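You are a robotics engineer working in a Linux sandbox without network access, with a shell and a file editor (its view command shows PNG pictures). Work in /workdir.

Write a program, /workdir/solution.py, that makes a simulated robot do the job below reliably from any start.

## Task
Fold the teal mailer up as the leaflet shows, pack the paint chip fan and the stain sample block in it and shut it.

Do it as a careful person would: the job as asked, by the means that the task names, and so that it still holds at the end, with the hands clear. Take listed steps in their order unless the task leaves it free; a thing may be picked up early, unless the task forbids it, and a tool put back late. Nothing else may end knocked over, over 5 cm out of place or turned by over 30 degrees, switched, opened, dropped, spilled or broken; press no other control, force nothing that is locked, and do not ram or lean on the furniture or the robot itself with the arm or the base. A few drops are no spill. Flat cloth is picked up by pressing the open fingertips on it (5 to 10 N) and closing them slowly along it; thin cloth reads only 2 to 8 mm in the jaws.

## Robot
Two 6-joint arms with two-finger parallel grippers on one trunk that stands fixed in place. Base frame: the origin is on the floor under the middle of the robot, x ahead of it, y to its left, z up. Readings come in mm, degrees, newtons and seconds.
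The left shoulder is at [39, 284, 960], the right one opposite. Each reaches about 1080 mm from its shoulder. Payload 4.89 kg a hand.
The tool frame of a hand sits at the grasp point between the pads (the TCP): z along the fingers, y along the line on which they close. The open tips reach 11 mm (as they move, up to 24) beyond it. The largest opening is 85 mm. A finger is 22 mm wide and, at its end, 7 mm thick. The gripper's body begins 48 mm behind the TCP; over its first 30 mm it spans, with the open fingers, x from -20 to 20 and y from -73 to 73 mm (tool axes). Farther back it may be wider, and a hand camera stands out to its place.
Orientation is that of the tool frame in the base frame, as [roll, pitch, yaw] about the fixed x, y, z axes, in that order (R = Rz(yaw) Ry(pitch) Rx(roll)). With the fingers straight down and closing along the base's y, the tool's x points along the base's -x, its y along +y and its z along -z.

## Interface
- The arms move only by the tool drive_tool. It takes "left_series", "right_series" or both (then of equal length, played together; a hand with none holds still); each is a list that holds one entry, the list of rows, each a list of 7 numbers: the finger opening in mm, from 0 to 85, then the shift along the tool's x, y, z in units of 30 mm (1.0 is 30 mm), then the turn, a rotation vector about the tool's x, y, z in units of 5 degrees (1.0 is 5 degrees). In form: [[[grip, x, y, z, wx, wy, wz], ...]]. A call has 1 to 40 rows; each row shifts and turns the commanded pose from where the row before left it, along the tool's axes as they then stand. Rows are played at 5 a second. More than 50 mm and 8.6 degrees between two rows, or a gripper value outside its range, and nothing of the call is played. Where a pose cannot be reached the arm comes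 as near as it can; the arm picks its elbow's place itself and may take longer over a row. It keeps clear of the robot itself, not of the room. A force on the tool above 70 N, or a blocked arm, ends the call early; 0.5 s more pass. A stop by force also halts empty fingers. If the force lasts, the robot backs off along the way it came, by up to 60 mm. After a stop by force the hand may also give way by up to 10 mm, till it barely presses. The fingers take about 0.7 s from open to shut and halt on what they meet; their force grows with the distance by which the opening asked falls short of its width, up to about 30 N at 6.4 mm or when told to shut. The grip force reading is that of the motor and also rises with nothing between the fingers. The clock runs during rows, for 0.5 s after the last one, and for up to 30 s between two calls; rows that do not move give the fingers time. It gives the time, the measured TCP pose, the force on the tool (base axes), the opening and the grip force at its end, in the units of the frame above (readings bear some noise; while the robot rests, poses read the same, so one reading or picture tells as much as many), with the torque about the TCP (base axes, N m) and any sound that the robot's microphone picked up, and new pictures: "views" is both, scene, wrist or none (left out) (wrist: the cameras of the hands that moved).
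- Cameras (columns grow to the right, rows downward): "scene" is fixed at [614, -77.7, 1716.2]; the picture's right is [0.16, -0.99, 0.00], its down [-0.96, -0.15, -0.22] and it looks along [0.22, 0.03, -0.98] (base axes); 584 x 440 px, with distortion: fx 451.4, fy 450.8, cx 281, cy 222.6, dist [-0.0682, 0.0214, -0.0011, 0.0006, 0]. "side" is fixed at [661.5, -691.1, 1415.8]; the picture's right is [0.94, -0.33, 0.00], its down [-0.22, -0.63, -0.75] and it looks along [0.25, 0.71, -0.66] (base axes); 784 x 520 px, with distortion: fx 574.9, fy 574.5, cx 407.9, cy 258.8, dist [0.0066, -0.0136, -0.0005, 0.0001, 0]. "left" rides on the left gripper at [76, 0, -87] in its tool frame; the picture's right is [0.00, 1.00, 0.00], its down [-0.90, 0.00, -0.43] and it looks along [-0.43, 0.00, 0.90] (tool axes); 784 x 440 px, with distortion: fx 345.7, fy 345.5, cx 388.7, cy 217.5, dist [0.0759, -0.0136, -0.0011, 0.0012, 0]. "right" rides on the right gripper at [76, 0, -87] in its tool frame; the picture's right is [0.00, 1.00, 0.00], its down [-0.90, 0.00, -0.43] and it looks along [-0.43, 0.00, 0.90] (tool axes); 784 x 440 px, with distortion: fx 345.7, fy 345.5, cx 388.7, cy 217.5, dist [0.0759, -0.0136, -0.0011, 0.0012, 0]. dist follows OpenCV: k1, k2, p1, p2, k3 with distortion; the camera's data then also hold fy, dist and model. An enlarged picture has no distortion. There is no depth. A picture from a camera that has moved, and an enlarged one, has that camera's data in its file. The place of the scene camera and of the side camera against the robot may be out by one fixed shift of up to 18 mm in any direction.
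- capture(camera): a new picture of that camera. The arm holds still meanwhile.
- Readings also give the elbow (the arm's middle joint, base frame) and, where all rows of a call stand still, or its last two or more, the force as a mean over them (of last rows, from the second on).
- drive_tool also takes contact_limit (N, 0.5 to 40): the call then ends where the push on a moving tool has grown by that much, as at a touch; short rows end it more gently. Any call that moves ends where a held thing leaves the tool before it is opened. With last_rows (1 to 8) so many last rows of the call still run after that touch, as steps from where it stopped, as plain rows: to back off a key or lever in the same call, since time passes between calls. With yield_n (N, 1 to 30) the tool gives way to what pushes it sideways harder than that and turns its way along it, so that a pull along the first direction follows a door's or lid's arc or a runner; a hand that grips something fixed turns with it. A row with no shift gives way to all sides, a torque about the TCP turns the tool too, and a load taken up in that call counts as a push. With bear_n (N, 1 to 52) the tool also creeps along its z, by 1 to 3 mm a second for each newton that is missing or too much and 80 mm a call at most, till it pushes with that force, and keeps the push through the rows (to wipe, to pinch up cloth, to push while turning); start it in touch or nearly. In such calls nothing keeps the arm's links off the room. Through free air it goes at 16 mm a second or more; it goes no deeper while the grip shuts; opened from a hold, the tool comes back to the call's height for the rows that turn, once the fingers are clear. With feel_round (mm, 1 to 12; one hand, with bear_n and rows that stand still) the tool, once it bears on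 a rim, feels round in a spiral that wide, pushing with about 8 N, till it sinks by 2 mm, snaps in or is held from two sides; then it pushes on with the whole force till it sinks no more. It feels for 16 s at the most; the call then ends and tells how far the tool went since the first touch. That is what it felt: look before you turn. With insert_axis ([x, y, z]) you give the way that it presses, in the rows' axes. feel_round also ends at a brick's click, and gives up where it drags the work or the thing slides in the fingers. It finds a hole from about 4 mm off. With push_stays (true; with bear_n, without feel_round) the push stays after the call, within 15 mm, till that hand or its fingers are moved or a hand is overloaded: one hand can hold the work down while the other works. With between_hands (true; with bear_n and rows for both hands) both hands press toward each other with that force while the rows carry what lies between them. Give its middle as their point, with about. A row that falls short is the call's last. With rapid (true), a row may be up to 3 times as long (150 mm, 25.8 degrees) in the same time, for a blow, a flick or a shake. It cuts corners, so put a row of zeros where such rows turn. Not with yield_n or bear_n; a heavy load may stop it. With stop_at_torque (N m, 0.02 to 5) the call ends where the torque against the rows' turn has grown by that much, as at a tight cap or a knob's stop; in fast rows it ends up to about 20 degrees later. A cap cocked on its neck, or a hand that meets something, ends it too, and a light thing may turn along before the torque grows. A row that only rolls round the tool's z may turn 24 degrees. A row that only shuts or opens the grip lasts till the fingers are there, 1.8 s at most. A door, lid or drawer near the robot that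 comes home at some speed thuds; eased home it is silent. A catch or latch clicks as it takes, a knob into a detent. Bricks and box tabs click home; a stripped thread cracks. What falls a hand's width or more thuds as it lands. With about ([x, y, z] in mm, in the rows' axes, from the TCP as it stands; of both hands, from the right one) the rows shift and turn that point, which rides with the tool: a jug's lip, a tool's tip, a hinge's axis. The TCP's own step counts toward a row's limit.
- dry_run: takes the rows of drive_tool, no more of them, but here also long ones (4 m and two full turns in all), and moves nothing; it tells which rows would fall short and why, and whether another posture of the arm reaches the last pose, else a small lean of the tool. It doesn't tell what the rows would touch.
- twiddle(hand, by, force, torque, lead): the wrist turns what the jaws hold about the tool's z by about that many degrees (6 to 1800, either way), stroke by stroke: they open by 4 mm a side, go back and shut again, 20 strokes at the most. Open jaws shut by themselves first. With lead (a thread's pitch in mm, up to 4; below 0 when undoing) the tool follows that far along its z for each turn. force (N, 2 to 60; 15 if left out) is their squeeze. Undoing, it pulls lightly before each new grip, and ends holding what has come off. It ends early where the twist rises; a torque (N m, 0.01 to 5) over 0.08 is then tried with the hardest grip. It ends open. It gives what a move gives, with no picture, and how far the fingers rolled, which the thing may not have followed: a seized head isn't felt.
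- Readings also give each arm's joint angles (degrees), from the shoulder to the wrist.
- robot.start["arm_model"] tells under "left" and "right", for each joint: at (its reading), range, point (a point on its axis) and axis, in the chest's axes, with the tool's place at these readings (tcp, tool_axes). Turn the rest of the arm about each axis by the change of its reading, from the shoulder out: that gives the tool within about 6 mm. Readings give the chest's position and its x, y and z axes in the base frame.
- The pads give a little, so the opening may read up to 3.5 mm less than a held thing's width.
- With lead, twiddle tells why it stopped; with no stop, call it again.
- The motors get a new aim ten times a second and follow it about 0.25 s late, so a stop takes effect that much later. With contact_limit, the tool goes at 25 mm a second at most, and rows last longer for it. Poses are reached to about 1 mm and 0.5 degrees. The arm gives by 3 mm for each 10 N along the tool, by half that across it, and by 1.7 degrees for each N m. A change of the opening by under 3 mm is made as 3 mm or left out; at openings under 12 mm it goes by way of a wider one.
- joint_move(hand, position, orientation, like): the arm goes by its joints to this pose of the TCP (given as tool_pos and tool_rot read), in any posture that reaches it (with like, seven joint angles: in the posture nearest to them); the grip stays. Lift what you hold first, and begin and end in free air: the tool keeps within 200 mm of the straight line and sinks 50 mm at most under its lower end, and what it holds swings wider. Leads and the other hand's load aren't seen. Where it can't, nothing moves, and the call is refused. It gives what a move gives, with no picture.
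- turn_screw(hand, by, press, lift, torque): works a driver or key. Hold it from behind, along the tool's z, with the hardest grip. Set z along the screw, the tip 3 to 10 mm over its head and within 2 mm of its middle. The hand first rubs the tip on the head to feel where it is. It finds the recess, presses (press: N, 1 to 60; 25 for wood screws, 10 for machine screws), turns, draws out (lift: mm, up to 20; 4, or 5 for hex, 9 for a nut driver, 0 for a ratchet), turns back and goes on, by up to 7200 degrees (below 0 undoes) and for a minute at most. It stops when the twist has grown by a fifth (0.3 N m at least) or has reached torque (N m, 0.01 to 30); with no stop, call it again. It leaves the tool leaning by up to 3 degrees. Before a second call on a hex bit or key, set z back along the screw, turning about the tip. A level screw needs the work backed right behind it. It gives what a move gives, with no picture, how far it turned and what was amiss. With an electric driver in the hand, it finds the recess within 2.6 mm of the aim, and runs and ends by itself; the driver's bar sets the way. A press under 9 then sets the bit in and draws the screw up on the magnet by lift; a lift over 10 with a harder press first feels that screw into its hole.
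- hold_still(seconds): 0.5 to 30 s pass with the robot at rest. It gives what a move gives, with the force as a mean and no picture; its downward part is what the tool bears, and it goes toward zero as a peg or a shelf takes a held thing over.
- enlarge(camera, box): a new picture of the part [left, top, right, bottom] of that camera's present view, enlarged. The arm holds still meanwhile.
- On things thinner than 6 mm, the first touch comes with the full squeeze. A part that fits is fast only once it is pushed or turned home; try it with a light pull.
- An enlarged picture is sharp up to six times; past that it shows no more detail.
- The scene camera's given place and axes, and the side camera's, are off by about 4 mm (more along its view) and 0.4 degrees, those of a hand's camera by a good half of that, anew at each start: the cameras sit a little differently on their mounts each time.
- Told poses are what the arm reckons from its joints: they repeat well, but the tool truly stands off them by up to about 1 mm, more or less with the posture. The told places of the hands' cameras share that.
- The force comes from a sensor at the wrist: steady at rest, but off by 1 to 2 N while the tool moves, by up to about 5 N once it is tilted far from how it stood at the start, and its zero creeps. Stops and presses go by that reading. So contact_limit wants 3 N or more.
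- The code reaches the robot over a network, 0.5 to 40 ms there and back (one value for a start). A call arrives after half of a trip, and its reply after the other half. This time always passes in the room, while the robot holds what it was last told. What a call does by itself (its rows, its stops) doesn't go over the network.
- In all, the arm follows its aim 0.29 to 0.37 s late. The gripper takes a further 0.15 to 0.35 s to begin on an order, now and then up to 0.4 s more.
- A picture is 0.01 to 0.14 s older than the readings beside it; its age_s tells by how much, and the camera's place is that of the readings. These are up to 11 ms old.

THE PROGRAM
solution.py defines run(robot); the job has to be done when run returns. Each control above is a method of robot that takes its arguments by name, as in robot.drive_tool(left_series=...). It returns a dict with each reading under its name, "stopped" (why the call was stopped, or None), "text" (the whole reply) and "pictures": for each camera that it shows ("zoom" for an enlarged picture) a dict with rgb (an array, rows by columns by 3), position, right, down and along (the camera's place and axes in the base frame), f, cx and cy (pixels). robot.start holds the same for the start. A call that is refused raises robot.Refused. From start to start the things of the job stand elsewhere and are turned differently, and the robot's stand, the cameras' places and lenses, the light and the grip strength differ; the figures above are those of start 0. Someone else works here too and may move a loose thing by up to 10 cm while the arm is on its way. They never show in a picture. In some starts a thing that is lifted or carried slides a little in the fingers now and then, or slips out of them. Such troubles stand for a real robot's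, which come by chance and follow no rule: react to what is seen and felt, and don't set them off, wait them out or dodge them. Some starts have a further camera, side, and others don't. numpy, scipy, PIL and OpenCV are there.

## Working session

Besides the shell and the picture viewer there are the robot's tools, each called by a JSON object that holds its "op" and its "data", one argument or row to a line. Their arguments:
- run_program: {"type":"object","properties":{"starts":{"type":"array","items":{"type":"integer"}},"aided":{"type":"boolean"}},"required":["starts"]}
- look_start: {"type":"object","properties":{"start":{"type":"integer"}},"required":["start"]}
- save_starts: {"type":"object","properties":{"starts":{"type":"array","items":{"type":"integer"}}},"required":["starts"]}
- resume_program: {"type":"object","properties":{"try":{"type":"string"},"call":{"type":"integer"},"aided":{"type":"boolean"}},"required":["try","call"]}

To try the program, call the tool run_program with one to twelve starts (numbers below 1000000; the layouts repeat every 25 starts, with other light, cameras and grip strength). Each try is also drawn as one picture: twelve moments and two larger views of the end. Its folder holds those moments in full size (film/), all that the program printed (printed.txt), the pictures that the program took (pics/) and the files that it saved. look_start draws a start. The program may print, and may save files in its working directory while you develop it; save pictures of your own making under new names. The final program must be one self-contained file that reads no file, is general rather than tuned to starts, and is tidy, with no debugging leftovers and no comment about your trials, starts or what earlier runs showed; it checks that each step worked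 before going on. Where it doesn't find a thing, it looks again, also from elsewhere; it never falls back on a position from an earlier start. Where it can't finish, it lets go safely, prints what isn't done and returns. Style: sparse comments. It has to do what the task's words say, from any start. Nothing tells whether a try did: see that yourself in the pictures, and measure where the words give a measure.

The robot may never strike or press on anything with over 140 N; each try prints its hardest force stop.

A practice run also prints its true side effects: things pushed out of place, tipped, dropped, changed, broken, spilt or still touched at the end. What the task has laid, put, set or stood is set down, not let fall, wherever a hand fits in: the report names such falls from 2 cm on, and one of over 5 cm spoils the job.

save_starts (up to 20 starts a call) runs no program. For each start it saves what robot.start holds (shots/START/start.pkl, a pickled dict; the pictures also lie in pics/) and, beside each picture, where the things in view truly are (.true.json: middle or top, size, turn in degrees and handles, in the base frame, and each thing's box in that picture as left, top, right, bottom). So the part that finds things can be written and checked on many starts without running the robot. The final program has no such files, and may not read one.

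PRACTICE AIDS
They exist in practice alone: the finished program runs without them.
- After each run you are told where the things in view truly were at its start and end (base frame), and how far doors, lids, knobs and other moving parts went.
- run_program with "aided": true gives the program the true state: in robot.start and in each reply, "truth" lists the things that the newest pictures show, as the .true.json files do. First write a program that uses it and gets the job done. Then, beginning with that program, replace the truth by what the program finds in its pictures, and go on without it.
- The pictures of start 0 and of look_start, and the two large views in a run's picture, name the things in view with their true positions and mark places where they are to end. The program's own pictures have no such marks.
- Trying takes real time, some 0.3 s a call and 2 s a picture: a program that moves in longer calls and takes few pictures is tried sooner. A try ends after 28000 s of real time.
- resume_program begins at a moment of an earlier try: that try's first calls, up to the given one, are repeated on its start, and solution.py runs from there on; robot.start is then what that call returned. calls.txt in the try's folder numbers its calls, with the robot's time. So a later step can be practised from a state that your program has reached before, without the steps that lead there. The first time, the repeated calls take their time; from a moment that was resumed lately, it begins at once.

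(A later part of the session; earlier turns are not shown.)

```bash
cd /workdir; ls dev; cat dev/final.sh; wc -l dev/core.py dev/poses.py dev/eyes.py dev/job.py
```

```text
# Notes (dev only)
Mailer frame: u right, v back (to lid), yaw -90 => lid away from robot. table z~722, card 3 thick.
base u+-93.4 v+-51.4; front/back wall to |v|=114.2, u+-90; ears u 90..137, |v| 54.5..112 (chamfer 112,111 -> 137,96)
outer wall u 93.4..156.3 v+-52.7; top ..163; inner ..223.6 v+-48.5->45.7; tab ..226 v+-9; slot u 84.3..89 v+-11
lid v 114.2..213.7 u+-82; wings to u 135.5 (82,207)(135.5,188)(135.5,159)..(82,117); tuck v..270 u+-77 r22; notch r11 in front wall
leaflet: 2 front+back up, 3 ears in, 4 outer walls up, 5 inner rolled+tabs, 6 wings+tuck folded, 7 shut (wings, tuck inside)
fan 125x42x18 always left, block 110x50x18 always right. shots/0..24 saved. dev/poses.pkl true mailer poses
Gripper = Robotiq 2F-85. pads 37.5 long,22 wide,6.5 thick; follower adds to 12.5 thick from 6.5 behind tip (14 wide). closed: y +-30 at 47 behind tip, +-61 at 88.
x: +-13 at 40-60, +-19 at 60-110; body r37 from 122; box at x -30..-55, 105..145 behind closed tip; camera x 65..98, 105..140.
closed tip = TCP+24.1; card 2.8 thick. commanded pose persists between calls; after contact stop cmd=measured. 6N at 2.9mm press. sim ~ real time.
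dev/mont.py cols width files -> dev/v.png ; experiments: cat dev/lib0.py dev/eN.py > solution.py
Plain press >~10N relaxes by itself to 2N after the call (cmd pose changes!) -> use bear_n+push_stays. mu finger~1, table~0.4
true yaws: 0 -125.8; 1 -119.5; 2 -72.1; 3 -147.5; 4 -68.4; 5 113.9; 6 114.2; 7 152; 8 -59.6; 9 -73.1; 10 -134.2; 11 -89.2; 12 -55.2; 13 -101.3; 14 -65; 15 22.1; 16 -120.6; 17 -53.7; 18 -29.7; 19 -76.2; 20 -53.2; 21 131.2; 22 -51.6; 23 -9.2; 24 -106.1
aided.py
c1.py
c10.py
c11.py
c12.py
c2.py
c3.py
c4.py
c5.py
c6.py
c7.py
c8.py
c9.py
check.py
colours.py
core.py
crops.py
dry.py
e1.py
e2.py
e3.py
e4.py
e5.py
edge.py
ends.py
eyes.py
fake.py
final.sh
final_last.py
geo.py
job.py
job_c5.py
job_c7.py
job_old.py
lg.sh
lib0.py
mk.sh
mont.py
odd.sh
poses.pkl
poses.py
poses_c5.py
poses_c7.py
rect.npy
roll.sh
sheet0.png
sheet1.png
sheet2.png
showlooks.py
summ.py
t1.py
t2.py
t3.py
t4.py
t5.py
t6.py
t7.py
t8.py
t9.py
tail.py
v.png
vt.py
#!/bin/bash
# builds the self-contained solution.py without the logging lines
cd /workdir; cat dev/core.py dev/poses.py dev/eyes.py dev/job.py | grep -v 'self\.log(' > solution.py; python3 -m py_compile solution.py; cp solution.py dev/final_last.py
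  285 dev/core.py
  141 dev/poses.py
  235 dev/eyes.py
  545 dev/job.py
 1206 total
```

```bash
cd /workdir; cat dev/core.py dev/poses.py
```

```text
import re
from collections import namedtuple
from contextlib import suppress

import cv2
import numpy as np
from scipy.ndimage import binary_fill_holes, distance_transform_edt, map_coordinates
from scipy.spatial.transform import Rotation

X, Y, Z = np.eye(3)
HAND = {1: "right", -1: "left"}
CAMERA = np.array([76, 0, -87])
CARD = 2.8
Pose = namedtuple("Pose", "p R w")
Good = namedtuple("Good", "name length width")
FAN, BLOCK = Good("paint chip fan", 125, 42), Good("stain sample block", 110, 50)
GOOD_HEIGHT = 18


class Trouble(Exception):
    pass


def unit(v):
    v = np.asarray(v, float)
    return v / np.linalg.norm(v)


def rot(axis, degrees):
    return Rotation.from_rotvec(unit(axis) * np.radians(degrees)).as_matrix()


def span(a, b, step):
    return np.linspace(a, b, int(np.ceil(abs(b - a) / step)) + 1)


# ---------------------------------------------------------------- the mailer
# Mailer frame: x to its right, y towards the lid, z up from the bench; mm.

def make_panels():
    """name: (parent, point on the crease, axis of the fold, outline on the flat blank)"""
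    def both(half):
        return half + [(-x, y) for x, y in half[::-1]]

    panels = {
        "base": (None, None, None, both([(93.4, -51.4), (93.4, 51.4)])),
        "front": ("base", (0, -51.4), -X, both([(90, -114.2), (90, -51.4)])),
        "back": ("base", (0, 51.4), X, both([(90, 51.4), (90, 114.2)])),
        "lid": ("back", (0, 114.2), X, both([(82, 114.2), (82, 213.7)])),
        "tuck": ("lid", (0, 213.7), X,
                 both([(77, 213.7), (77, 248), (75.3, 256.4), (70.6, 263.6), (63.4, 268.3), (55, 270)])),
    }
    ear = [(90, 54.5), (133.5, 54.5), (137, 58), (137, 96), (112, 110.5), (90, 112)]
    sides = {
        "front_ear": ("front", 90, [(x, -y) for x, y in ear]),
        "back_ear": ("back", 90, ear),
        "wing": ("lid", 82, [(82, 117), (92, 118.5), (105, 125), (120, 138.5), (135.5, 159), (135.5, 188), (82, 207)]),
        "outer": ("base", 93.4, [(93.4, -52.7), (156.3, -52.7), (156.3, 52.7), (93.4, 52.7)]),
        "top": ("outer", 156.3, [(156.3, -48.7), (163, -48.7), (163, 48.7), (156.3, 48.7)]),
        "inner": ("top", 163, [(163, -48.5), (223.6, -45.7), (223.6, 45.7), (163, 48.5)]),
    }
    for s in (1, -1):
        for name, (parent, x, outline) in sides.items():
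            parent = (parent, s) if parent in sides else parent
            panels[name, s] = (parent, (s * x, 0), -s * Y, [(s * x, y) for x, y in outline])
    return {k: (*v[:3], np.array(v[3], float)) for k, v in panels.items()}


PANELS = make_panels()


def rim(outline, spacing):
    """Points along an outline and the directions of its edges there."""
    points, directions = [], []
    for a, b in zip(outline, np.roll(outline, -1, 0)):
        count = int(np.linalg.norm(b - a) / spacing) + 1
        points += [[*(a + (b - a) * (k + 0.5) / count), 0] for k in range(count)]
        directions += [[*unit(b - a), 0]] * count
    return np.array(points), np.array(directions)


RIMS = {name: rim(panel[3], 7) for name, panel in PANELS.items()}


def panel_frames(angles):
    """Rotation and shift that carry each panel from the flat blank to its folded place."""
    frames = {}
    for name, (parent, point, axis, _) in PANELS.items():
        if parent is None:
            frames[name] = np.eye(3), np.zeros(3)
            continue
        R, t = frames[parent]
        turn = cv2.Rodrigues(axis * np.radians(angles.get(name, 0.0)))[0]
        hinge = np.array([*point, CARD / 2])
        frames[name] = R @ turn, t + R @ (hinge - turn @ hinge)
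    return frames


def inside(outline, points):
    edge = np.roll(outline, -1, 0) - outline
    d = points[:, None, :2] - outline
    side = edge[:, 0] * d[..., 1] - edge[:, 1] * d[..., 0]
    return (side >= 0).all(1) | (side <= 0).all(1)


# ---------------------------------------------------------------- hand poses

def reach(width):
    """How far the fingertips stand beyond the TCP at this opening."""
    return 24.1 + 0.97 * (np.sqrt(57.15 ** 2 - (width / 2 - 5.6) ** 2) - 56.88)


def aim(wrist, camera=-Y):
    """Tool axes with the wrist in the one direction from the tips and the camera towards the other."""
    z = -unit(wrist)
    x = unit(camera - z * (z @ camera))
    return np.stack([x, np.cross(z, x), z], 1)


def lean(right=0.0, back=0.0):
    return unit([np.tan(np.radians(right)), np.tan(np.radians(back)), 1])


HOME = aim(Z, -X)


def bearing(R):
    """The tool's lean from upright, as a rotation vector, and its twist from HOME."""
    axis = np.cross(-Z, R[:, 2])
    swing = axis / np.sinc(np.arccos(np.clip(-R[2, 2], -1, 1)) / np.pi)
    camera = Rotation.from_rotvec(-swing).apply(R[:, 0])
    return np.array([*swing, np.arctan2(-camera[1], -camera[0])])


def between(a, b, share):
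    """A pose on the way from a to b that never winds the wrist past its limit."""
    *swing, twist = (1 - share) * bearing(a.R) + share * bearing(b.R)
    R = Rotation.from_rotvec(swing).as_matrix() @ rot(Z, np.degrees(twist)) @ HOME
    return Pose(a.p + share * (b.p - a.p), R, a.w + share * (b.w - a.w))


def to_arm(s, point):
    """The level way from a point to the axis about which this arm swings."""
    return np.array([60 - point[0], -420 * s - point[1], 0])


def reaching(s, point):
    """The direction of the wrist: upright, or leaning home where that is out of reach."""
    way = to_arm(s, point)
    return Z + unit(way) * np.tan(np.radians(np.clip((np.linalg.norm(way) - 890) / 4, 0, 28)))


def tips_at(point, R, width=0.0):
    return Pose(np.asarray(point, float) - R[:, 2] * reach(width), R, width)


def finger_points(width):
    """Points on the edges of both fingers, in tool axes from the middle between the tips."""
    pad = [(x, y, -z) for x in (-11, 11) for y in (0, 6.5) for z in range(0, 38, 2)]
    back = [(x, 12.5, -z) for x in (-7, 7) for z in range(7, 42, 2)]
    end = [(x, y, 0) for x in range(-11, 12, 2) for y in (0, 3, 6.5)]
    one = np.array(pad + back + end) + [0, width / 2, 0]
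    return np.vstack([one, one * [1, -1, 1]])


def standing(x, y, z, R, width=0.0):
    """Fingers whose lowest point is at height z."""
    return tips_at([x, y, z - (finger_points(width) @ R[2]).min()], R, width)


def against(panel, at, angles, R, gap=0.0):
    """Shut fingers touching the outer face of a panel near the place `at` of the flat blank."""
    F, t = panel_frames(angles)[panel]
    points = finger_points(0) @ R.T @ F + [*at, 0]
    depth = points[inside(PANELS[panel][3], points), 2].max()
    return tips_at(F @ [*at, -depth - gap] + t, R)


def astride(panel, at, angles, wrist, camera, width):
    """Jaws on both faces of a panel; the directions are those of the flat blank."""
    F, t = panel_frames(angles)[panel]
    return Pose(F @ ([*at, CARD / 2] + unit(wrist) * reach(CARD)) + t, F @ aim(wrist, camera), width)


def shifted(pose, by, width=None):
    return Pose(pose.p + np.asarray(by, float), pose.R, pose.w if width is None else width)


def drawn_back(pose, by, width=None):
    return shifted(pose, -pose.R[:, 2] * by, width)


class Place:
    """A level frame on the bench."""

    def __init__(self, origin, yaw):
        self.origin, self.yaw, self.R = np.array(origin, float), float(yaw), rot(Z, yaw)

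    def point(self, p):
        return self.origin + np.asarray(p, float) @ self.R.T

    def local(self, p):
        return (np.asarray(p, float) - self.origin) @ self.R

    def pose(self, pose):
        return Pose(self.point(pose.p), self.R @ pose.R, pose.w)

    @property
    def hand(self):
        return 1 if self.origin[1] < 0 else -1

    def turn_to(self, other):
        return (other.yaw - self.yaw + 180) % 360 - 180

    def way_to(self, other, steps=12):
        return [Place(self.origin + f * (other.origin - self.origin), self.yaw + f * self.turn_to(other))
                for f in np.linspace(0, 1, steps + 1)]

    def near(self, other, shift, turn):
        return np.linalg.norm((other.origin - self.origin)[:2]) < shift and abs(self.turn_to(other)) < turn


# ---------------------------------------------------------------- the arms

class Arms:
    def __init__(self, robot):
        self.robot, self.reply, self.sounds = robot, robot.start, ""
        self.goal = {s: self.measured(s) for s in HAND}

    def read(self, s, name):
        return np.array(self.reply[f"{HAND[s]}_{name}"], float)

    def measured(self, s):
        R = Rotation.from_euler("xyz", self.read(s, "tool_rot"), degrees=True).as_matrix()
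        return Pose(self.read(s, "tool_pos"), R, float(np.clip(self.read(s, "width"), 0, 85)))

    def force(self, s):
        return self.read(s, "mean force" if f"{HAND[s]}_mean force" in self.reply else "ft_force")

    def rows(self, paths, step, turn):
        rows, poses = {s: [] for s in paths}, {s: [self.goal[s]] for s in paths}
        for i in range(max(map(len, paths.values()))):
            legs = {}
            for s, path in paths.items():
                a, b = poses[s][-1], path[min(i, len(path) - 1)]
                legs[s] = a, b, Rotation.from_matrix(a.R.T @ b.R).as_rotvec(degrees=True)
            n = max(int(max(np.linalg.norm(b.p - a.p) / step, np.linalg.norm(v) / turn) - 1e-6) + 1
                    for a, b, v in legs.values())
            for s, (a, b, v) in legs.items():
                shift, dR = (b.p - a.p) / n, Rotation.from_rotvec(v / n, degrees=True).as_matrix()
                for k in range(1, n + 1):
                    last = poses[s][-1]
                    width = b.w if abs(b.w - a.w) < 1e-6 or k == n else a.w + (b.w - a.w) * k / n
                    rows[s].append([float(x) for x in (width, *(last.R.T @ shift / 30), *(v / n / 5))])
                    poses[s].append(Pose(last.p + shift, last.R @ dR, width))
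        return rows, poses

    def move(self, paths, step=40.0, turn=8.0, laden=False, **options):
        """Drive one or both hands through their poses; tells whether a touch ended the move."""
        while len(next(iter(paths.values()))):
            rows, poses = self.rows(paths, step, turn)
            self.reply = self.robot.drive_tool(**{f"{HAND[s]}_series": [rows[s][:40]] for s in paths}, **options)
            self.sounds += "".join(line for line in self.reply["text"].splitlines() if line.startswith("heard"))
            stopped = self.reply["stopped"]
            for s in paths:
                self.goal[s] = poses[s][:41][-1]
                if "out of reach" in self.reply["text"] and np.linalg.norm(self.goal[s].p - self.measured(s).p) > 10:
                    stopped = stopped or f"the {HAND[s]} hand fell short of its pose"
            if stopped or "bear_n" in options:
                self.sync(*paths)
            if stopped and "as much as was asked" in stopped:
                return True
            if stopped and (laden or "left the tool" not in stopped):
                raise Trouble(stopped)
            row = re.search(r"row (\d+)", stopped or "")
            paths = {s: poses[s][min(int(row[1]), len(rows[s])) if row else 41:] for s in paths}
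        return False

    def sync(self, *hands):
        """In free air the commanded pose is the measured one."""
        for s in hands:
            self.goal[s] = self.measured(s)._replace(w=self.goal[s].w)

    def settle(self, s, rows=2, **options):
        return self.move({s: [self.goal[s]] * rows}, **options)


# ---------------------------------------------------------------- grips and pushes, in the mailer frame

def in_corner(corner, R, gap):
    """Shut fingers on the bench in the nook between an ear and a side wall."""
    points = finger_points(0) @ R.T
    floor = points[:, 2].min()
    low = points[points[:, 2] < floor + 2.3, :2] * corner
    x, y = (np.array([137, 52.7]) + gap - low.min(0)) * corner
    return tips_at([x, y, -floor], R)


def on_base(x, y, right, back, camera=-Y):
    return standing(x, y, CARD, aim(lean(right, back), camera))


def on_wing(s, back, lid, wing, width, at=(89, 131), swing=30):
    angles = {"back": back, "lid": lid, ("wing", s): wing}
    return astride(("wing", s), (s * at[0], at[1]), angles, rot(Z, swing * s) @ X * s, -Y, width)


def under_front(s, fold, gap=0.0):
    """A shut finger on the outside of the front wall, near its overhanging end."""
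    tilt = np.radians(np.interp(fold, [0, 45, 130], [63, 64, 50]))
    R = aim(Z * np.cos(tilt) + rot(Z, s * 38) @ -Y * np.sin(tilt), Z)
    return against("front", (s * 74, -103), {"front": fold}, R, gap)


def on_front(x, fold, camera, width):
    return astride("front", (x, -84), {"front": fold}, -Y, camera, width)


def on_back_end(s, fold, width):
    return astride("back", (s * 76, 77), {"back": fold}, rot(Z, 30 * s) @ X * s, Y, width)


def at_ear(wall, s, fold, bend, gap=0.0):
    out = 1 if wall == "back" else -1
    if wall == "back":
        R = aim(lean(s * np.interp(bend, [120, 170], [52, 56]), np.interp(bend, [-10, 30, 120, 170], [15, 0, -8, -24])))
    else:
        R = aim(lean(s * 42, np.interp(bend, [-30, 0, 90, 170], [-24, -14, -4, 14])))
    return against((wall + "_ear", s), (s * 123, out * 70), {wall: fold, (wall + "_ear", s): bend}, R, gap)


def side_angles(s, total):
    return {("outer", s): min(total, 90), ("top", s): np.clip(total - 90, 0, 90), ("inner", s): max(total - 180, 0)}


def under_side(s, fold, gap=0.0):
    """A shut finger on the outside of the outer wall, from below the overhang until it stands."""
    tilt = np.radians(np.interp(fold, [0, 45, 90], [61, 61, 50]))
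    swing = np.interp(fold, [20, 80], [1, 0])
    R = aim(Z * np.cos(tilt) + rot(Z, -s * 70 * swing) @ X * s * np.sin(tilt), -Y - Z * swing)
    return against(("outer", s), (s * 141, -37), side_angles(s, fold), R, gap)


def across_side(s, inner, outer, z):
    """Upright jaws across a side wall, their pads at the two distances from the mailer's middle."""
    return tips_at([s * (inner + outer) / 2, -8, z], aim(Z), outer - inner)


def round_corner(s, inner, outer):
    """Open jaws with one fingertip on the side wall's inner panel and the other outside the front corner."""
    inner, outer = np.multiply([inner, outer], [s, 1, 1])
    across = unit(outer - inner)
    return tips_at((inner + outer) / 2, aim(Z - across * across[2], s * np.cross(across, Z)), np.linalg.norm(outer - inner))


def squeezing(s, aside, rock=0.0, width=0.0):
    """Jaws across the front corner, set towards the side wall, the inner pad higher than the outer one by `rock`."""
    outer = np.array([89, -57.2, 24.5]) + rot(Z, 40) @ X * aside
    return round_corner(s, outer + rot(Z, 40) @ Y * max(width, 19) + Z * rock, outer)._replace(w=width)


BACK_FOLD = [(a, np.interp(a, [60, 146], [0, -52]), np.interp(a, [0, 50], [30, 0])) for a in span(0, 146, 7)]
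BACK_EASE = [(a, np.interp(a, [80, 146], [-25, -52]), 0) for a in span(140, 80, 8)]
ROLL = [((112, 4, 102), (89, -55, 52)), ((86, 4, 100), (84, -52, 52)), ((64, 2, 88), (84, -52.5, 52)),
        ((51, 0, 75), (85.5, -53, 51)), ((43, 2, 62), (86.5, -54, 48)), ((43, 2, 46), (86.5, -54, 42)),
        ((51, -10, 34), (87, -55, 32)), ((59, -22, 25), (87.5, -56, 25))]


def lid_angles(lid, tuck=0.0, **more):
    return {"back": 90, "lid": lid, "tuck": tuck, **more}


def on_tuck(s, x, lid, tuck, width):
    return astride("tuck", (x, 243), lid_angles(lid, tuck), Y, X * s, width)


def at_wing(s, bend, gap=0.0):
    side = rot(Z, -s * np.interp(bend, [0, 90, 170], [0, 25, 55])) @ X * s
    R = aim(Z * np.cos(np.radians(55)) + side * np.sin(np.radians(55)), Z)
    return against(("wing", s), (s * 119, 170), {**lid_angles(0), ("wing", s): bend}, R, gap)


def on_wall_top(s):
    return tips_at([s * 98.5, -22, 65], aim(lean(s * 17, -6), X * s))


def behind_lid(s, lid, gap=0.0):
    R = aim(lean(s * 40, np.interp(lid, [-10, 60], [12, 0])), -Y)
    return against("lid", (s * 25, 192), lid_angles(lid), R, gap)


def over_ridge(s, lid, tuck, width=36):
    """Open jaws with one tip on the lid and one on the tuck flap."""
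    behind, bend = np.interp(tuck, [57, 116], [13, 32]), np.radians(tuck)
    ahead = np.sqrt(width ** 2 - (behind * np.sin(bend)) ** 2) - behind * np.cos(bend)
    frames = panel_frames(lid_angles(lid, tuck))
    a = frames["lid"][0] @ [s * 25, 213.7 - behind, 0] + frames["lid"][1]
    b = frames["tuck"][0] @ [s * 25, 213.7 + ahead, 0] + frames["tuck"][1]
    return tips_at((a + b) / 2, aim(np.cross(X, a - b), X * s), width + 2)


def on_lid(s, lid, width, back):
    """The rear finger of open jaws on the lid, near its front crease."""
    F, t = panel_frames(lid_angles(lid))["lid"]
    middle = F @ [s * 25, 186, 0] + t - rot(X, -back) @ Y * width / 2
    return tips_at(middle, aim(lean(0, back), X * s), width)


def on_good(s, good, place, height):
    """Jaws across a thing that lies in this place, in its own frame."""
    wrist = reaching(s, place.origin) @ place.R
    wrist[1] = np.clip(wrist[1], -0.14, 0.14)
    return standing(0, 0, height, aim(wrist, X), good.width)


def viewpoint(s, target, back=115, aside=255):
    """A hand whose camera sees the target from that hand's side; the arm stays about as narrow as the shoulders."""
    eye = np.array([min(target[0] - back, 730), np.clip(target[1] * 0.7 - s * aside, -260, 260), target[2] + 385])
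    R = aim(eye - target - Z * 50, Z + Y * s * 0.3) @ rot(Y, 15)
    return Pose(eye - R @ CAMERA, R, 85.0)


def overview(x, y, bench):
    """A hand whose camera sees the stretch of bench that begins at x, round y."""
    R = aim(lean(-12), -X)
    return Pose([x - 30, y, bench + 470] - R @ CAMERA, R, 85.0)
```

```bash
cd /workdir; cat dev/eyes.py
```

```text
# ---------------------------------------------------------------- seeing

WOOD = np.float32([180, 150, 110])
TAPE = 25
SLABS = {name: np.array([(*p, z) for p in panel[3] for z in (0, CARD)]) for name, panel in PANELS.items()}
CREASES = list(PANELS)[1:]
BLANK_AREA = sum(cv2.contourArea(np.float32(panel[3])) for panel in PANELS.values())
BLANK_MIDDLE = np.array([0, 53.6, 0])
OPEN_FINGERS = [(np.array([(x, s * y, z) for x in xs for y in ys for z in zs]) - CAMERA)
                @ np.array([[0, 1, 0], [-0.9, 0, -0.43], [-0.43, 0, 0.9]]).T
                for xs, ys, zs in (((-15, 15), (37, 62), (15, -40)), ((-24, 24), (22, 80), (-33, -55))) for s in HAND]


def greenness(rgb):
    """Zero for wood and for grey, high for teal, below zero for walnut."""
    return rgb @ np.float32([-0.57, 1, -0.43])


def morph(mask, operation, size):
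    disc = cv2.getStructuringElement(cv2.MORPH_ELLIPSE, (size, size))
    return cv2.morphologyEx(mask.astype(np.uint8), operation, disc) > 0


def outlines(mask):
    found, _ = cv2.findContours(mask.astype(np.uint8), cv2.RETR_EXTERNAL, cv2.CHAIN_APPROX_NONE)
    return sorted(found, key=cv2.contourArea, reverse=True)


def sample(image, pixels, beyond=0):
    return map_coordinates(image, pixels.T[::-1], float, order=1, cval=beyond)


class View:
    """An undistorted picture, its colours scaled so that the bench always looks alike."""

    def __init__(self, camera, picture, mount):
        self.camera, self.mount = camera, mount
        self.lens = np.array([[picture["f"], 0, picture["cx"]], [0, picture.get("fy", picture["f"]), picture["cy"]], Z])
        self.position = np.array(picture["position"], float)
        self.axes = np.array([picture[axis] for axis in ("right", "down", "along")], float)
        rgb, dist = np.float32(picture["rgb"]), np.array(picture.get("dist", [0] * 5), float)
        self.seen = cv2.undistort(np.ones(rgb.shape[:2], np.float32), self.lens, dist) > 0.99
        if camera in HAND.values():
            self.seen &= ~self.covered(map(self.pixels, OPEN_FINGERS))
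        rgb = cv2.GaussianBlur(cv2.undistort(rgb, self.lens, dist), (0, 0), 0.7)
        r, g, b = rgb.transpose(2, 0, 1)
        wood = self.seen & (r > g) & (g > b) & (g > 0.65 * r) & (b < 0.8 * r) & (b > 0.4 * r) & (r > 60)
        self.rgb = rgb * (WOOD / np.median(rgb[wood], axis=0) if wood.sum() > 2000 else 1)
        green, light = greenness(self.rgb), self.rgb.mean(2) + 8
        peak = cv2.dilate(cv2.blur(green, (3, 3)), np.ones((5, 5)))
        teal = (green > 0.1 * light) & (green > np.minimum(0.5 * peak, 0.3 * light)) & (peak > 4)
        teal = morph(cv2.medianBlur(teal.astype(np.uint8), 3), cv2.MORPH_CLOSE, 3)
        self.outside = np.where(teal, 0.5 - distance_transform_edt(teal), distance_transform_edt(~teal) - 0.5)
        self.patches = cv2.connectedComponents(morph(teal & self.seen, cv2.MORPH_CLOSE, 7).astype(np.uint8))[1]
        self.background = ~binary_fill_holes(teal | (light < 85) & morph(self.seen, cv2.MORPH_ERODE, 5)) & self.seen

    def ignore_beyond(self, x, bench):
        """Leave out the far part of the bench, where the leaflet shows teal mailers of its own."""
        rays = np.dstack([*np.indices(self.seen.shape)[::-1], np.ones(self.seen.shape)]) @ np.linalg.inv(self.lens).T @ self.axes
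        near = rays[..., 0] * (self.position[2] - bench) < -rays[..., 2] * (x - self.position[0])
        self.seen, self.background, self.patches = self.seen & near, self.background & near, self.patches * near

    def pixels(self, points):
        return (points @ self.lens.T)[..., :2] / np.maximum(points[..., 2:], 1)

    def project(self, points, mount=None):
        mount = self.mount if mount is None else mount
        return self.pixels(((points - self.position) @ self.axes.T - mount[:3]) @ cv2.Rodrigues(np.radians(mount[3:]))[0])

    def covered(self, polygons):
        mask = np.zeros(self.seen.shape, np.uint8)
        for polygon in polygons:
            cv2.fillConvexPoly(mask, cv2.convexHull(np.int32(np.clip(polygon, -9000, 9000) * 8)), 1, shift=3)
        return mask > 0

    def silhouette(self, place, angles):
        return self.covered(self.project(place.point(SLABS[name] @ R.T + t)) for name, (R, t) in panel_frames(angles).items())

    def contour(self, place, angles):
        """The points of the panels' rims that stand against the background: their panels and flat places."""
        hidden, numbers, chosen = self.silhouette(place, angles) | ~self.seen, [], []
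        for number, (name, (R, t)) in enumerate(panel_frames(angles).items()):
            points, directions = RIMS[name]
            facing = unit(self.position - place.point(R @ points.mean(0) + t)) @ place.R @ R[:, 2]
            points = points + Z * CARD * (facing > 0)
            here, ahead = (self.project(place.point(p @ R.T + t)) for p in (points, points + directions))
            normal = (ahead - here)[:, ::-1] * [1, -1]
            normal /= np.linalg.norm(normal, axis=1, keepdims=True) + 1e-9
            normal *= np.sign(((here - here.mean(0)) * normal).sum(1, keepdims=True))
            free = (sample(self.seen, here - 3 * normal) > 0.9) & (abs(facing) > 0.2)
            for step in (4, 6):
                free &= sample(hidden, here + step * normal, 1) < 0.1
            numbers += [number] * free.sum()
            chosen.append(points[free])
        return np.array(numbers, int), np.vstack(chosen)

    def patch(self, model):
        """The patch of teal that lies most on and round this silhouette."""
        counts = np.bincount(self.patches[morph(model, cv2.MORPH_DILATE, 31)], minlength=2)
        return self.patches == 1 + counts[1:].argmax()

    def misfit(self, place, angles):
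        """The share of this mailer's silhouette by which it clearly differs from the picture."""
        model = self.silhouette(place, angles)
        wrong = (self.patch(model) & ~model) | (model & self.background)
        return (morph(wrong, cv2.MORPH_OPEN, 7).sum() + 1) / ((model & self.seen).sum() + 1)

    def from_above(self, xs, ys, height):
        """A level plane as a picture, its rows along x; what is not seen is NaN."""
        grid = np.stack(np.broadcast_arrays(xs, ys[:, None], height), -1)
        rgb = np.float32(np.where(self.seen[..., None], self.rgb, np.nan))
        return cv2.remap(rgb, np.float32(self.project(grid)), None, cv2.INTER_LINEAR, borderValue=[np.nan] * 3)


def fit(views, place, angles, bend=5.0, lift=0.3, calibrate=False):
    """Draw the mailer's contour onto the teal in the views by its place, its creases and the cameras' mounts."""
    creases = CREASES if bend else []
    cameras = sorted({view.camera for view in views}) if calibrate else []
    start = np.array([*place.origin, place.yaw, *(angles.get(name, 0.0) for name in creases), *[0] * 6 * len(cameras)])
    spread = np.array([50, 50, lift, 20, *[bend] * len(creases), *([2.0] * 3 + [0.2] * 3) * len(cameras)])

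    def unpack(x):
        return Place(x[:3], x[3]), dict(zip(creases, x[4:])), dict(zip(cameras, x[4 + len(creases):].reshape(-1, 6)))

    def gaps(x, contours):
        place, angles, mounts = unpack(x)
        R, t = map(np.array, zip(*panel_frames(angles).values()))
        rims = [place.point(np.einsum("nij,nj->ni", R[k], flat) + t[k]) for k, flat in contours]
        return np.concatenate([sample(view.outside, view.project(points, mounts.get(view.camera)))
                               for view, points in zip(views, rims)])

    x, probe = start.copy(), np.minimum(spread, 4) / 4
    for width in (10, 8, 6, 4, 3, 2, 1.5, 1, 1, 1):
        contours = [view.contour(*unpack(x)[:2]) for view in views]
        gap = gaps(x, contours)
        slope = np.array([gaps(x + d, contours) - gaps(x - d, contours) for d in np.diag(probe)]).T / (2 * probe)
        weight = 0.5 / (1 + (gap / width) ** 2) ** 2
        x -= np.linalg.solve(slope.T * weight @ slope + np.diag(spread ** -2.0),
                             slope.T * weight @ gap + (x - start) / spread ** 2)
    return unpack(x)


def search(views, place, angles):
    """Shift the mailer and swing its creases, one by one, until it covers the teal best."""
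    patches = [view.patch(view.silhouette(place, angles)) for view in views]

    def cost(place, tried):
        models = [view.silhouette(place, tried) for view in views]
        return (sum(np.count_nonzero(np.where(model, view.background, patch)) for view, model, patch in zip(views, models, patches))
                + 3 * sum(abs(tried.get(name, 0) - angles.get(name, 0)) for name in CREASES))

    best = dict(angles)
    for step in (24, 10, 4, 2):
        moves = np.vstack([np.zeros(3), np.diag([1, 1, 0.4]), -np.diag([1, 1, 0.4])]) * step
        for _ in range(12):
            nearby = [Place(place.origin + [x, y, 0], place.yaw + turn) for x, y, turn in moves]
            place = min(nearby, key=lambda p: cost(p, best))
            if place is nearby[0]:
                break
        for name in CREASES:
            values = best.get(name, 0) + np.arange(-4, 5) * step
            best[name] = min(values[(values > -45) & (values < 135)], key=lambda a: cost(place, {**best, name: a}), default=0)
    return place, best


def find_blank(view):
    """The flat blank's place from its shape alone; its size in the picture tells its height."""
    found = []
    for outline in outlines(view.patches > 0)[:3]:
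        rays = np.c_[outline[:, 0], np.ones(len(outline))] @ np.linalg.inv(view.lens).T @ view.axes
        shape = cv2.moments(np.float32(1000 * rays[:, :2] / np.maximum(-rays[:, 2:], 0.1)))
        if shape["m00"] < BLANK_AREA / 3:
            continue
        middle = view.position + np.sqrt(BLANK_AREA / shape["m00"]) * np.array(
            [shape["m10"] / shape["m00"], shape["m01"] / shape["m00"], -1000])
        patch = view.patches == view.patches[tuple(outline[0, 0, ::-1])]
        place = min((Place(middle - rot(Z, yaw) @ BLANK_MIDDLE, yaw) for yaw in range(0, 360, 5)),
                    key=lambda p: np.count_nonzero(view.silhouette(p, {}) ^ patch))
        for _ in range(2):
            place = fit([view], place, {}, bend=0, lift=80)[0]
        gap = sample(view.outside, view.project(place.point(view.contour(place, {})[1])))
        if np.count_nonzero(abs(gap) < 1.5) > 150:
            found.append(place)
    return found[0] if found else None


def find_edge(views, bench):
    """How far ahead the bench begins, from the orange tape along its edge; the cameras must be over the bench."""
    middles = []
    for view in views:
        xs = np.arange(view.position[0] - 400, view.position[0], 0.5)
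        r, g, b = view.from_above(xs, np.arange(-450, 450, 5.0), bench).transpose(2, 0, 1)
        tape = (r > 90) & (g < 0.72 * r) & (b < 0.5 * r)
        middles += [xs[row].mean() for row in tape if 20 < row.sum() < 46 and np.ptp(xs[row]) < 24]
    return float(np.median(middles)) - TAPE / 2 if len(middles) > 20 else None


def likeness(good, rgb):
    """From 0 to 1, how much each pixel has this thing's colour: navy or walnut."""
    r, _, b = np.moveaxis(rgb + 4, -1, 0)
    green = greenness(rgb) / (rgb.mean(-1) + 8)
    if good is FAN:
        like = (b / r - 0.75) / 0.6 * (green < 0.09) * (b < r + 45 + 50 * (b < 140))
    else:
        like = (-green - 0.02) / 0.07 * (b < 1.05 * r)
    return np.float32(np.clip(np.nan_to_num(like), 0, 1))


def find_good(views, good, xs, ys, floor):
    """The best match for a thing that lies flat within these bounds: how well it matches, and its place."""
    def match(view, xs, ys, turns, grain):
        xs, ys = (np.arange(low - 80, high + 80, grain) for low, high in (xs, ys))
        like, margin = likeness(good, view.from_above(xs, ys, floor + GOOD_HEIGHT - 2)), int(80 / grain)
        for strip in ((1, 2 * margin), (2 * margin, 1)):
            like -= cv2.morphologyEx(like, cv2.MORPH_OPEN, np.ones(strip))
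        offsets = np.stack([*np.meshgrid(*[np.arange(-margin, margin + 1) * grain] * 2)], -1)
        best = []
        for turn in turns:
            beyond = (abs(offsets @ rot(Z, turn)[:2, :2]) - [good.length / 2, good.width / 2]).max(-1)
            body, ring = np.clip(0.5 - beyond / 5, 0, 1), np.clip(np.minimum(beyond, 13 - beyond) / 3, 0, 1)
            scores = cv2.matchTemplate(like, np.float32(body / body.sum() - ring / ring.sum()), cv2.TM_CCORR)
            _, score, _, (column, row) = cv2.minMaxLoc(scores)
            best.append((score, xs[column + margin], ys[row + margin], turn))
        return max(best)

    found = []
    for view in views:
        _, x, y, turn = match(view, xs, ys, range(0, 180, 10), 3.0)
        score, x, y, turn = match(view, (x - 8, x + 8), (y - 8, y + 8), range(turn - 8, turn + 9), 1.0)
        place = Place([x, y, floor], turn)
        corners = [(a * (good.length / 2 + 4), b * (good.width / 2 + 4), GOOD_HEIGHT) for a in (-1, 0, 1) for b in (-1, 1)]
        found.append((score * (1 if sample(view.seen, view.project(place.point(corners))).all() else 0.4), place))
    return max(found, key=lambda pair: pair[0])
```

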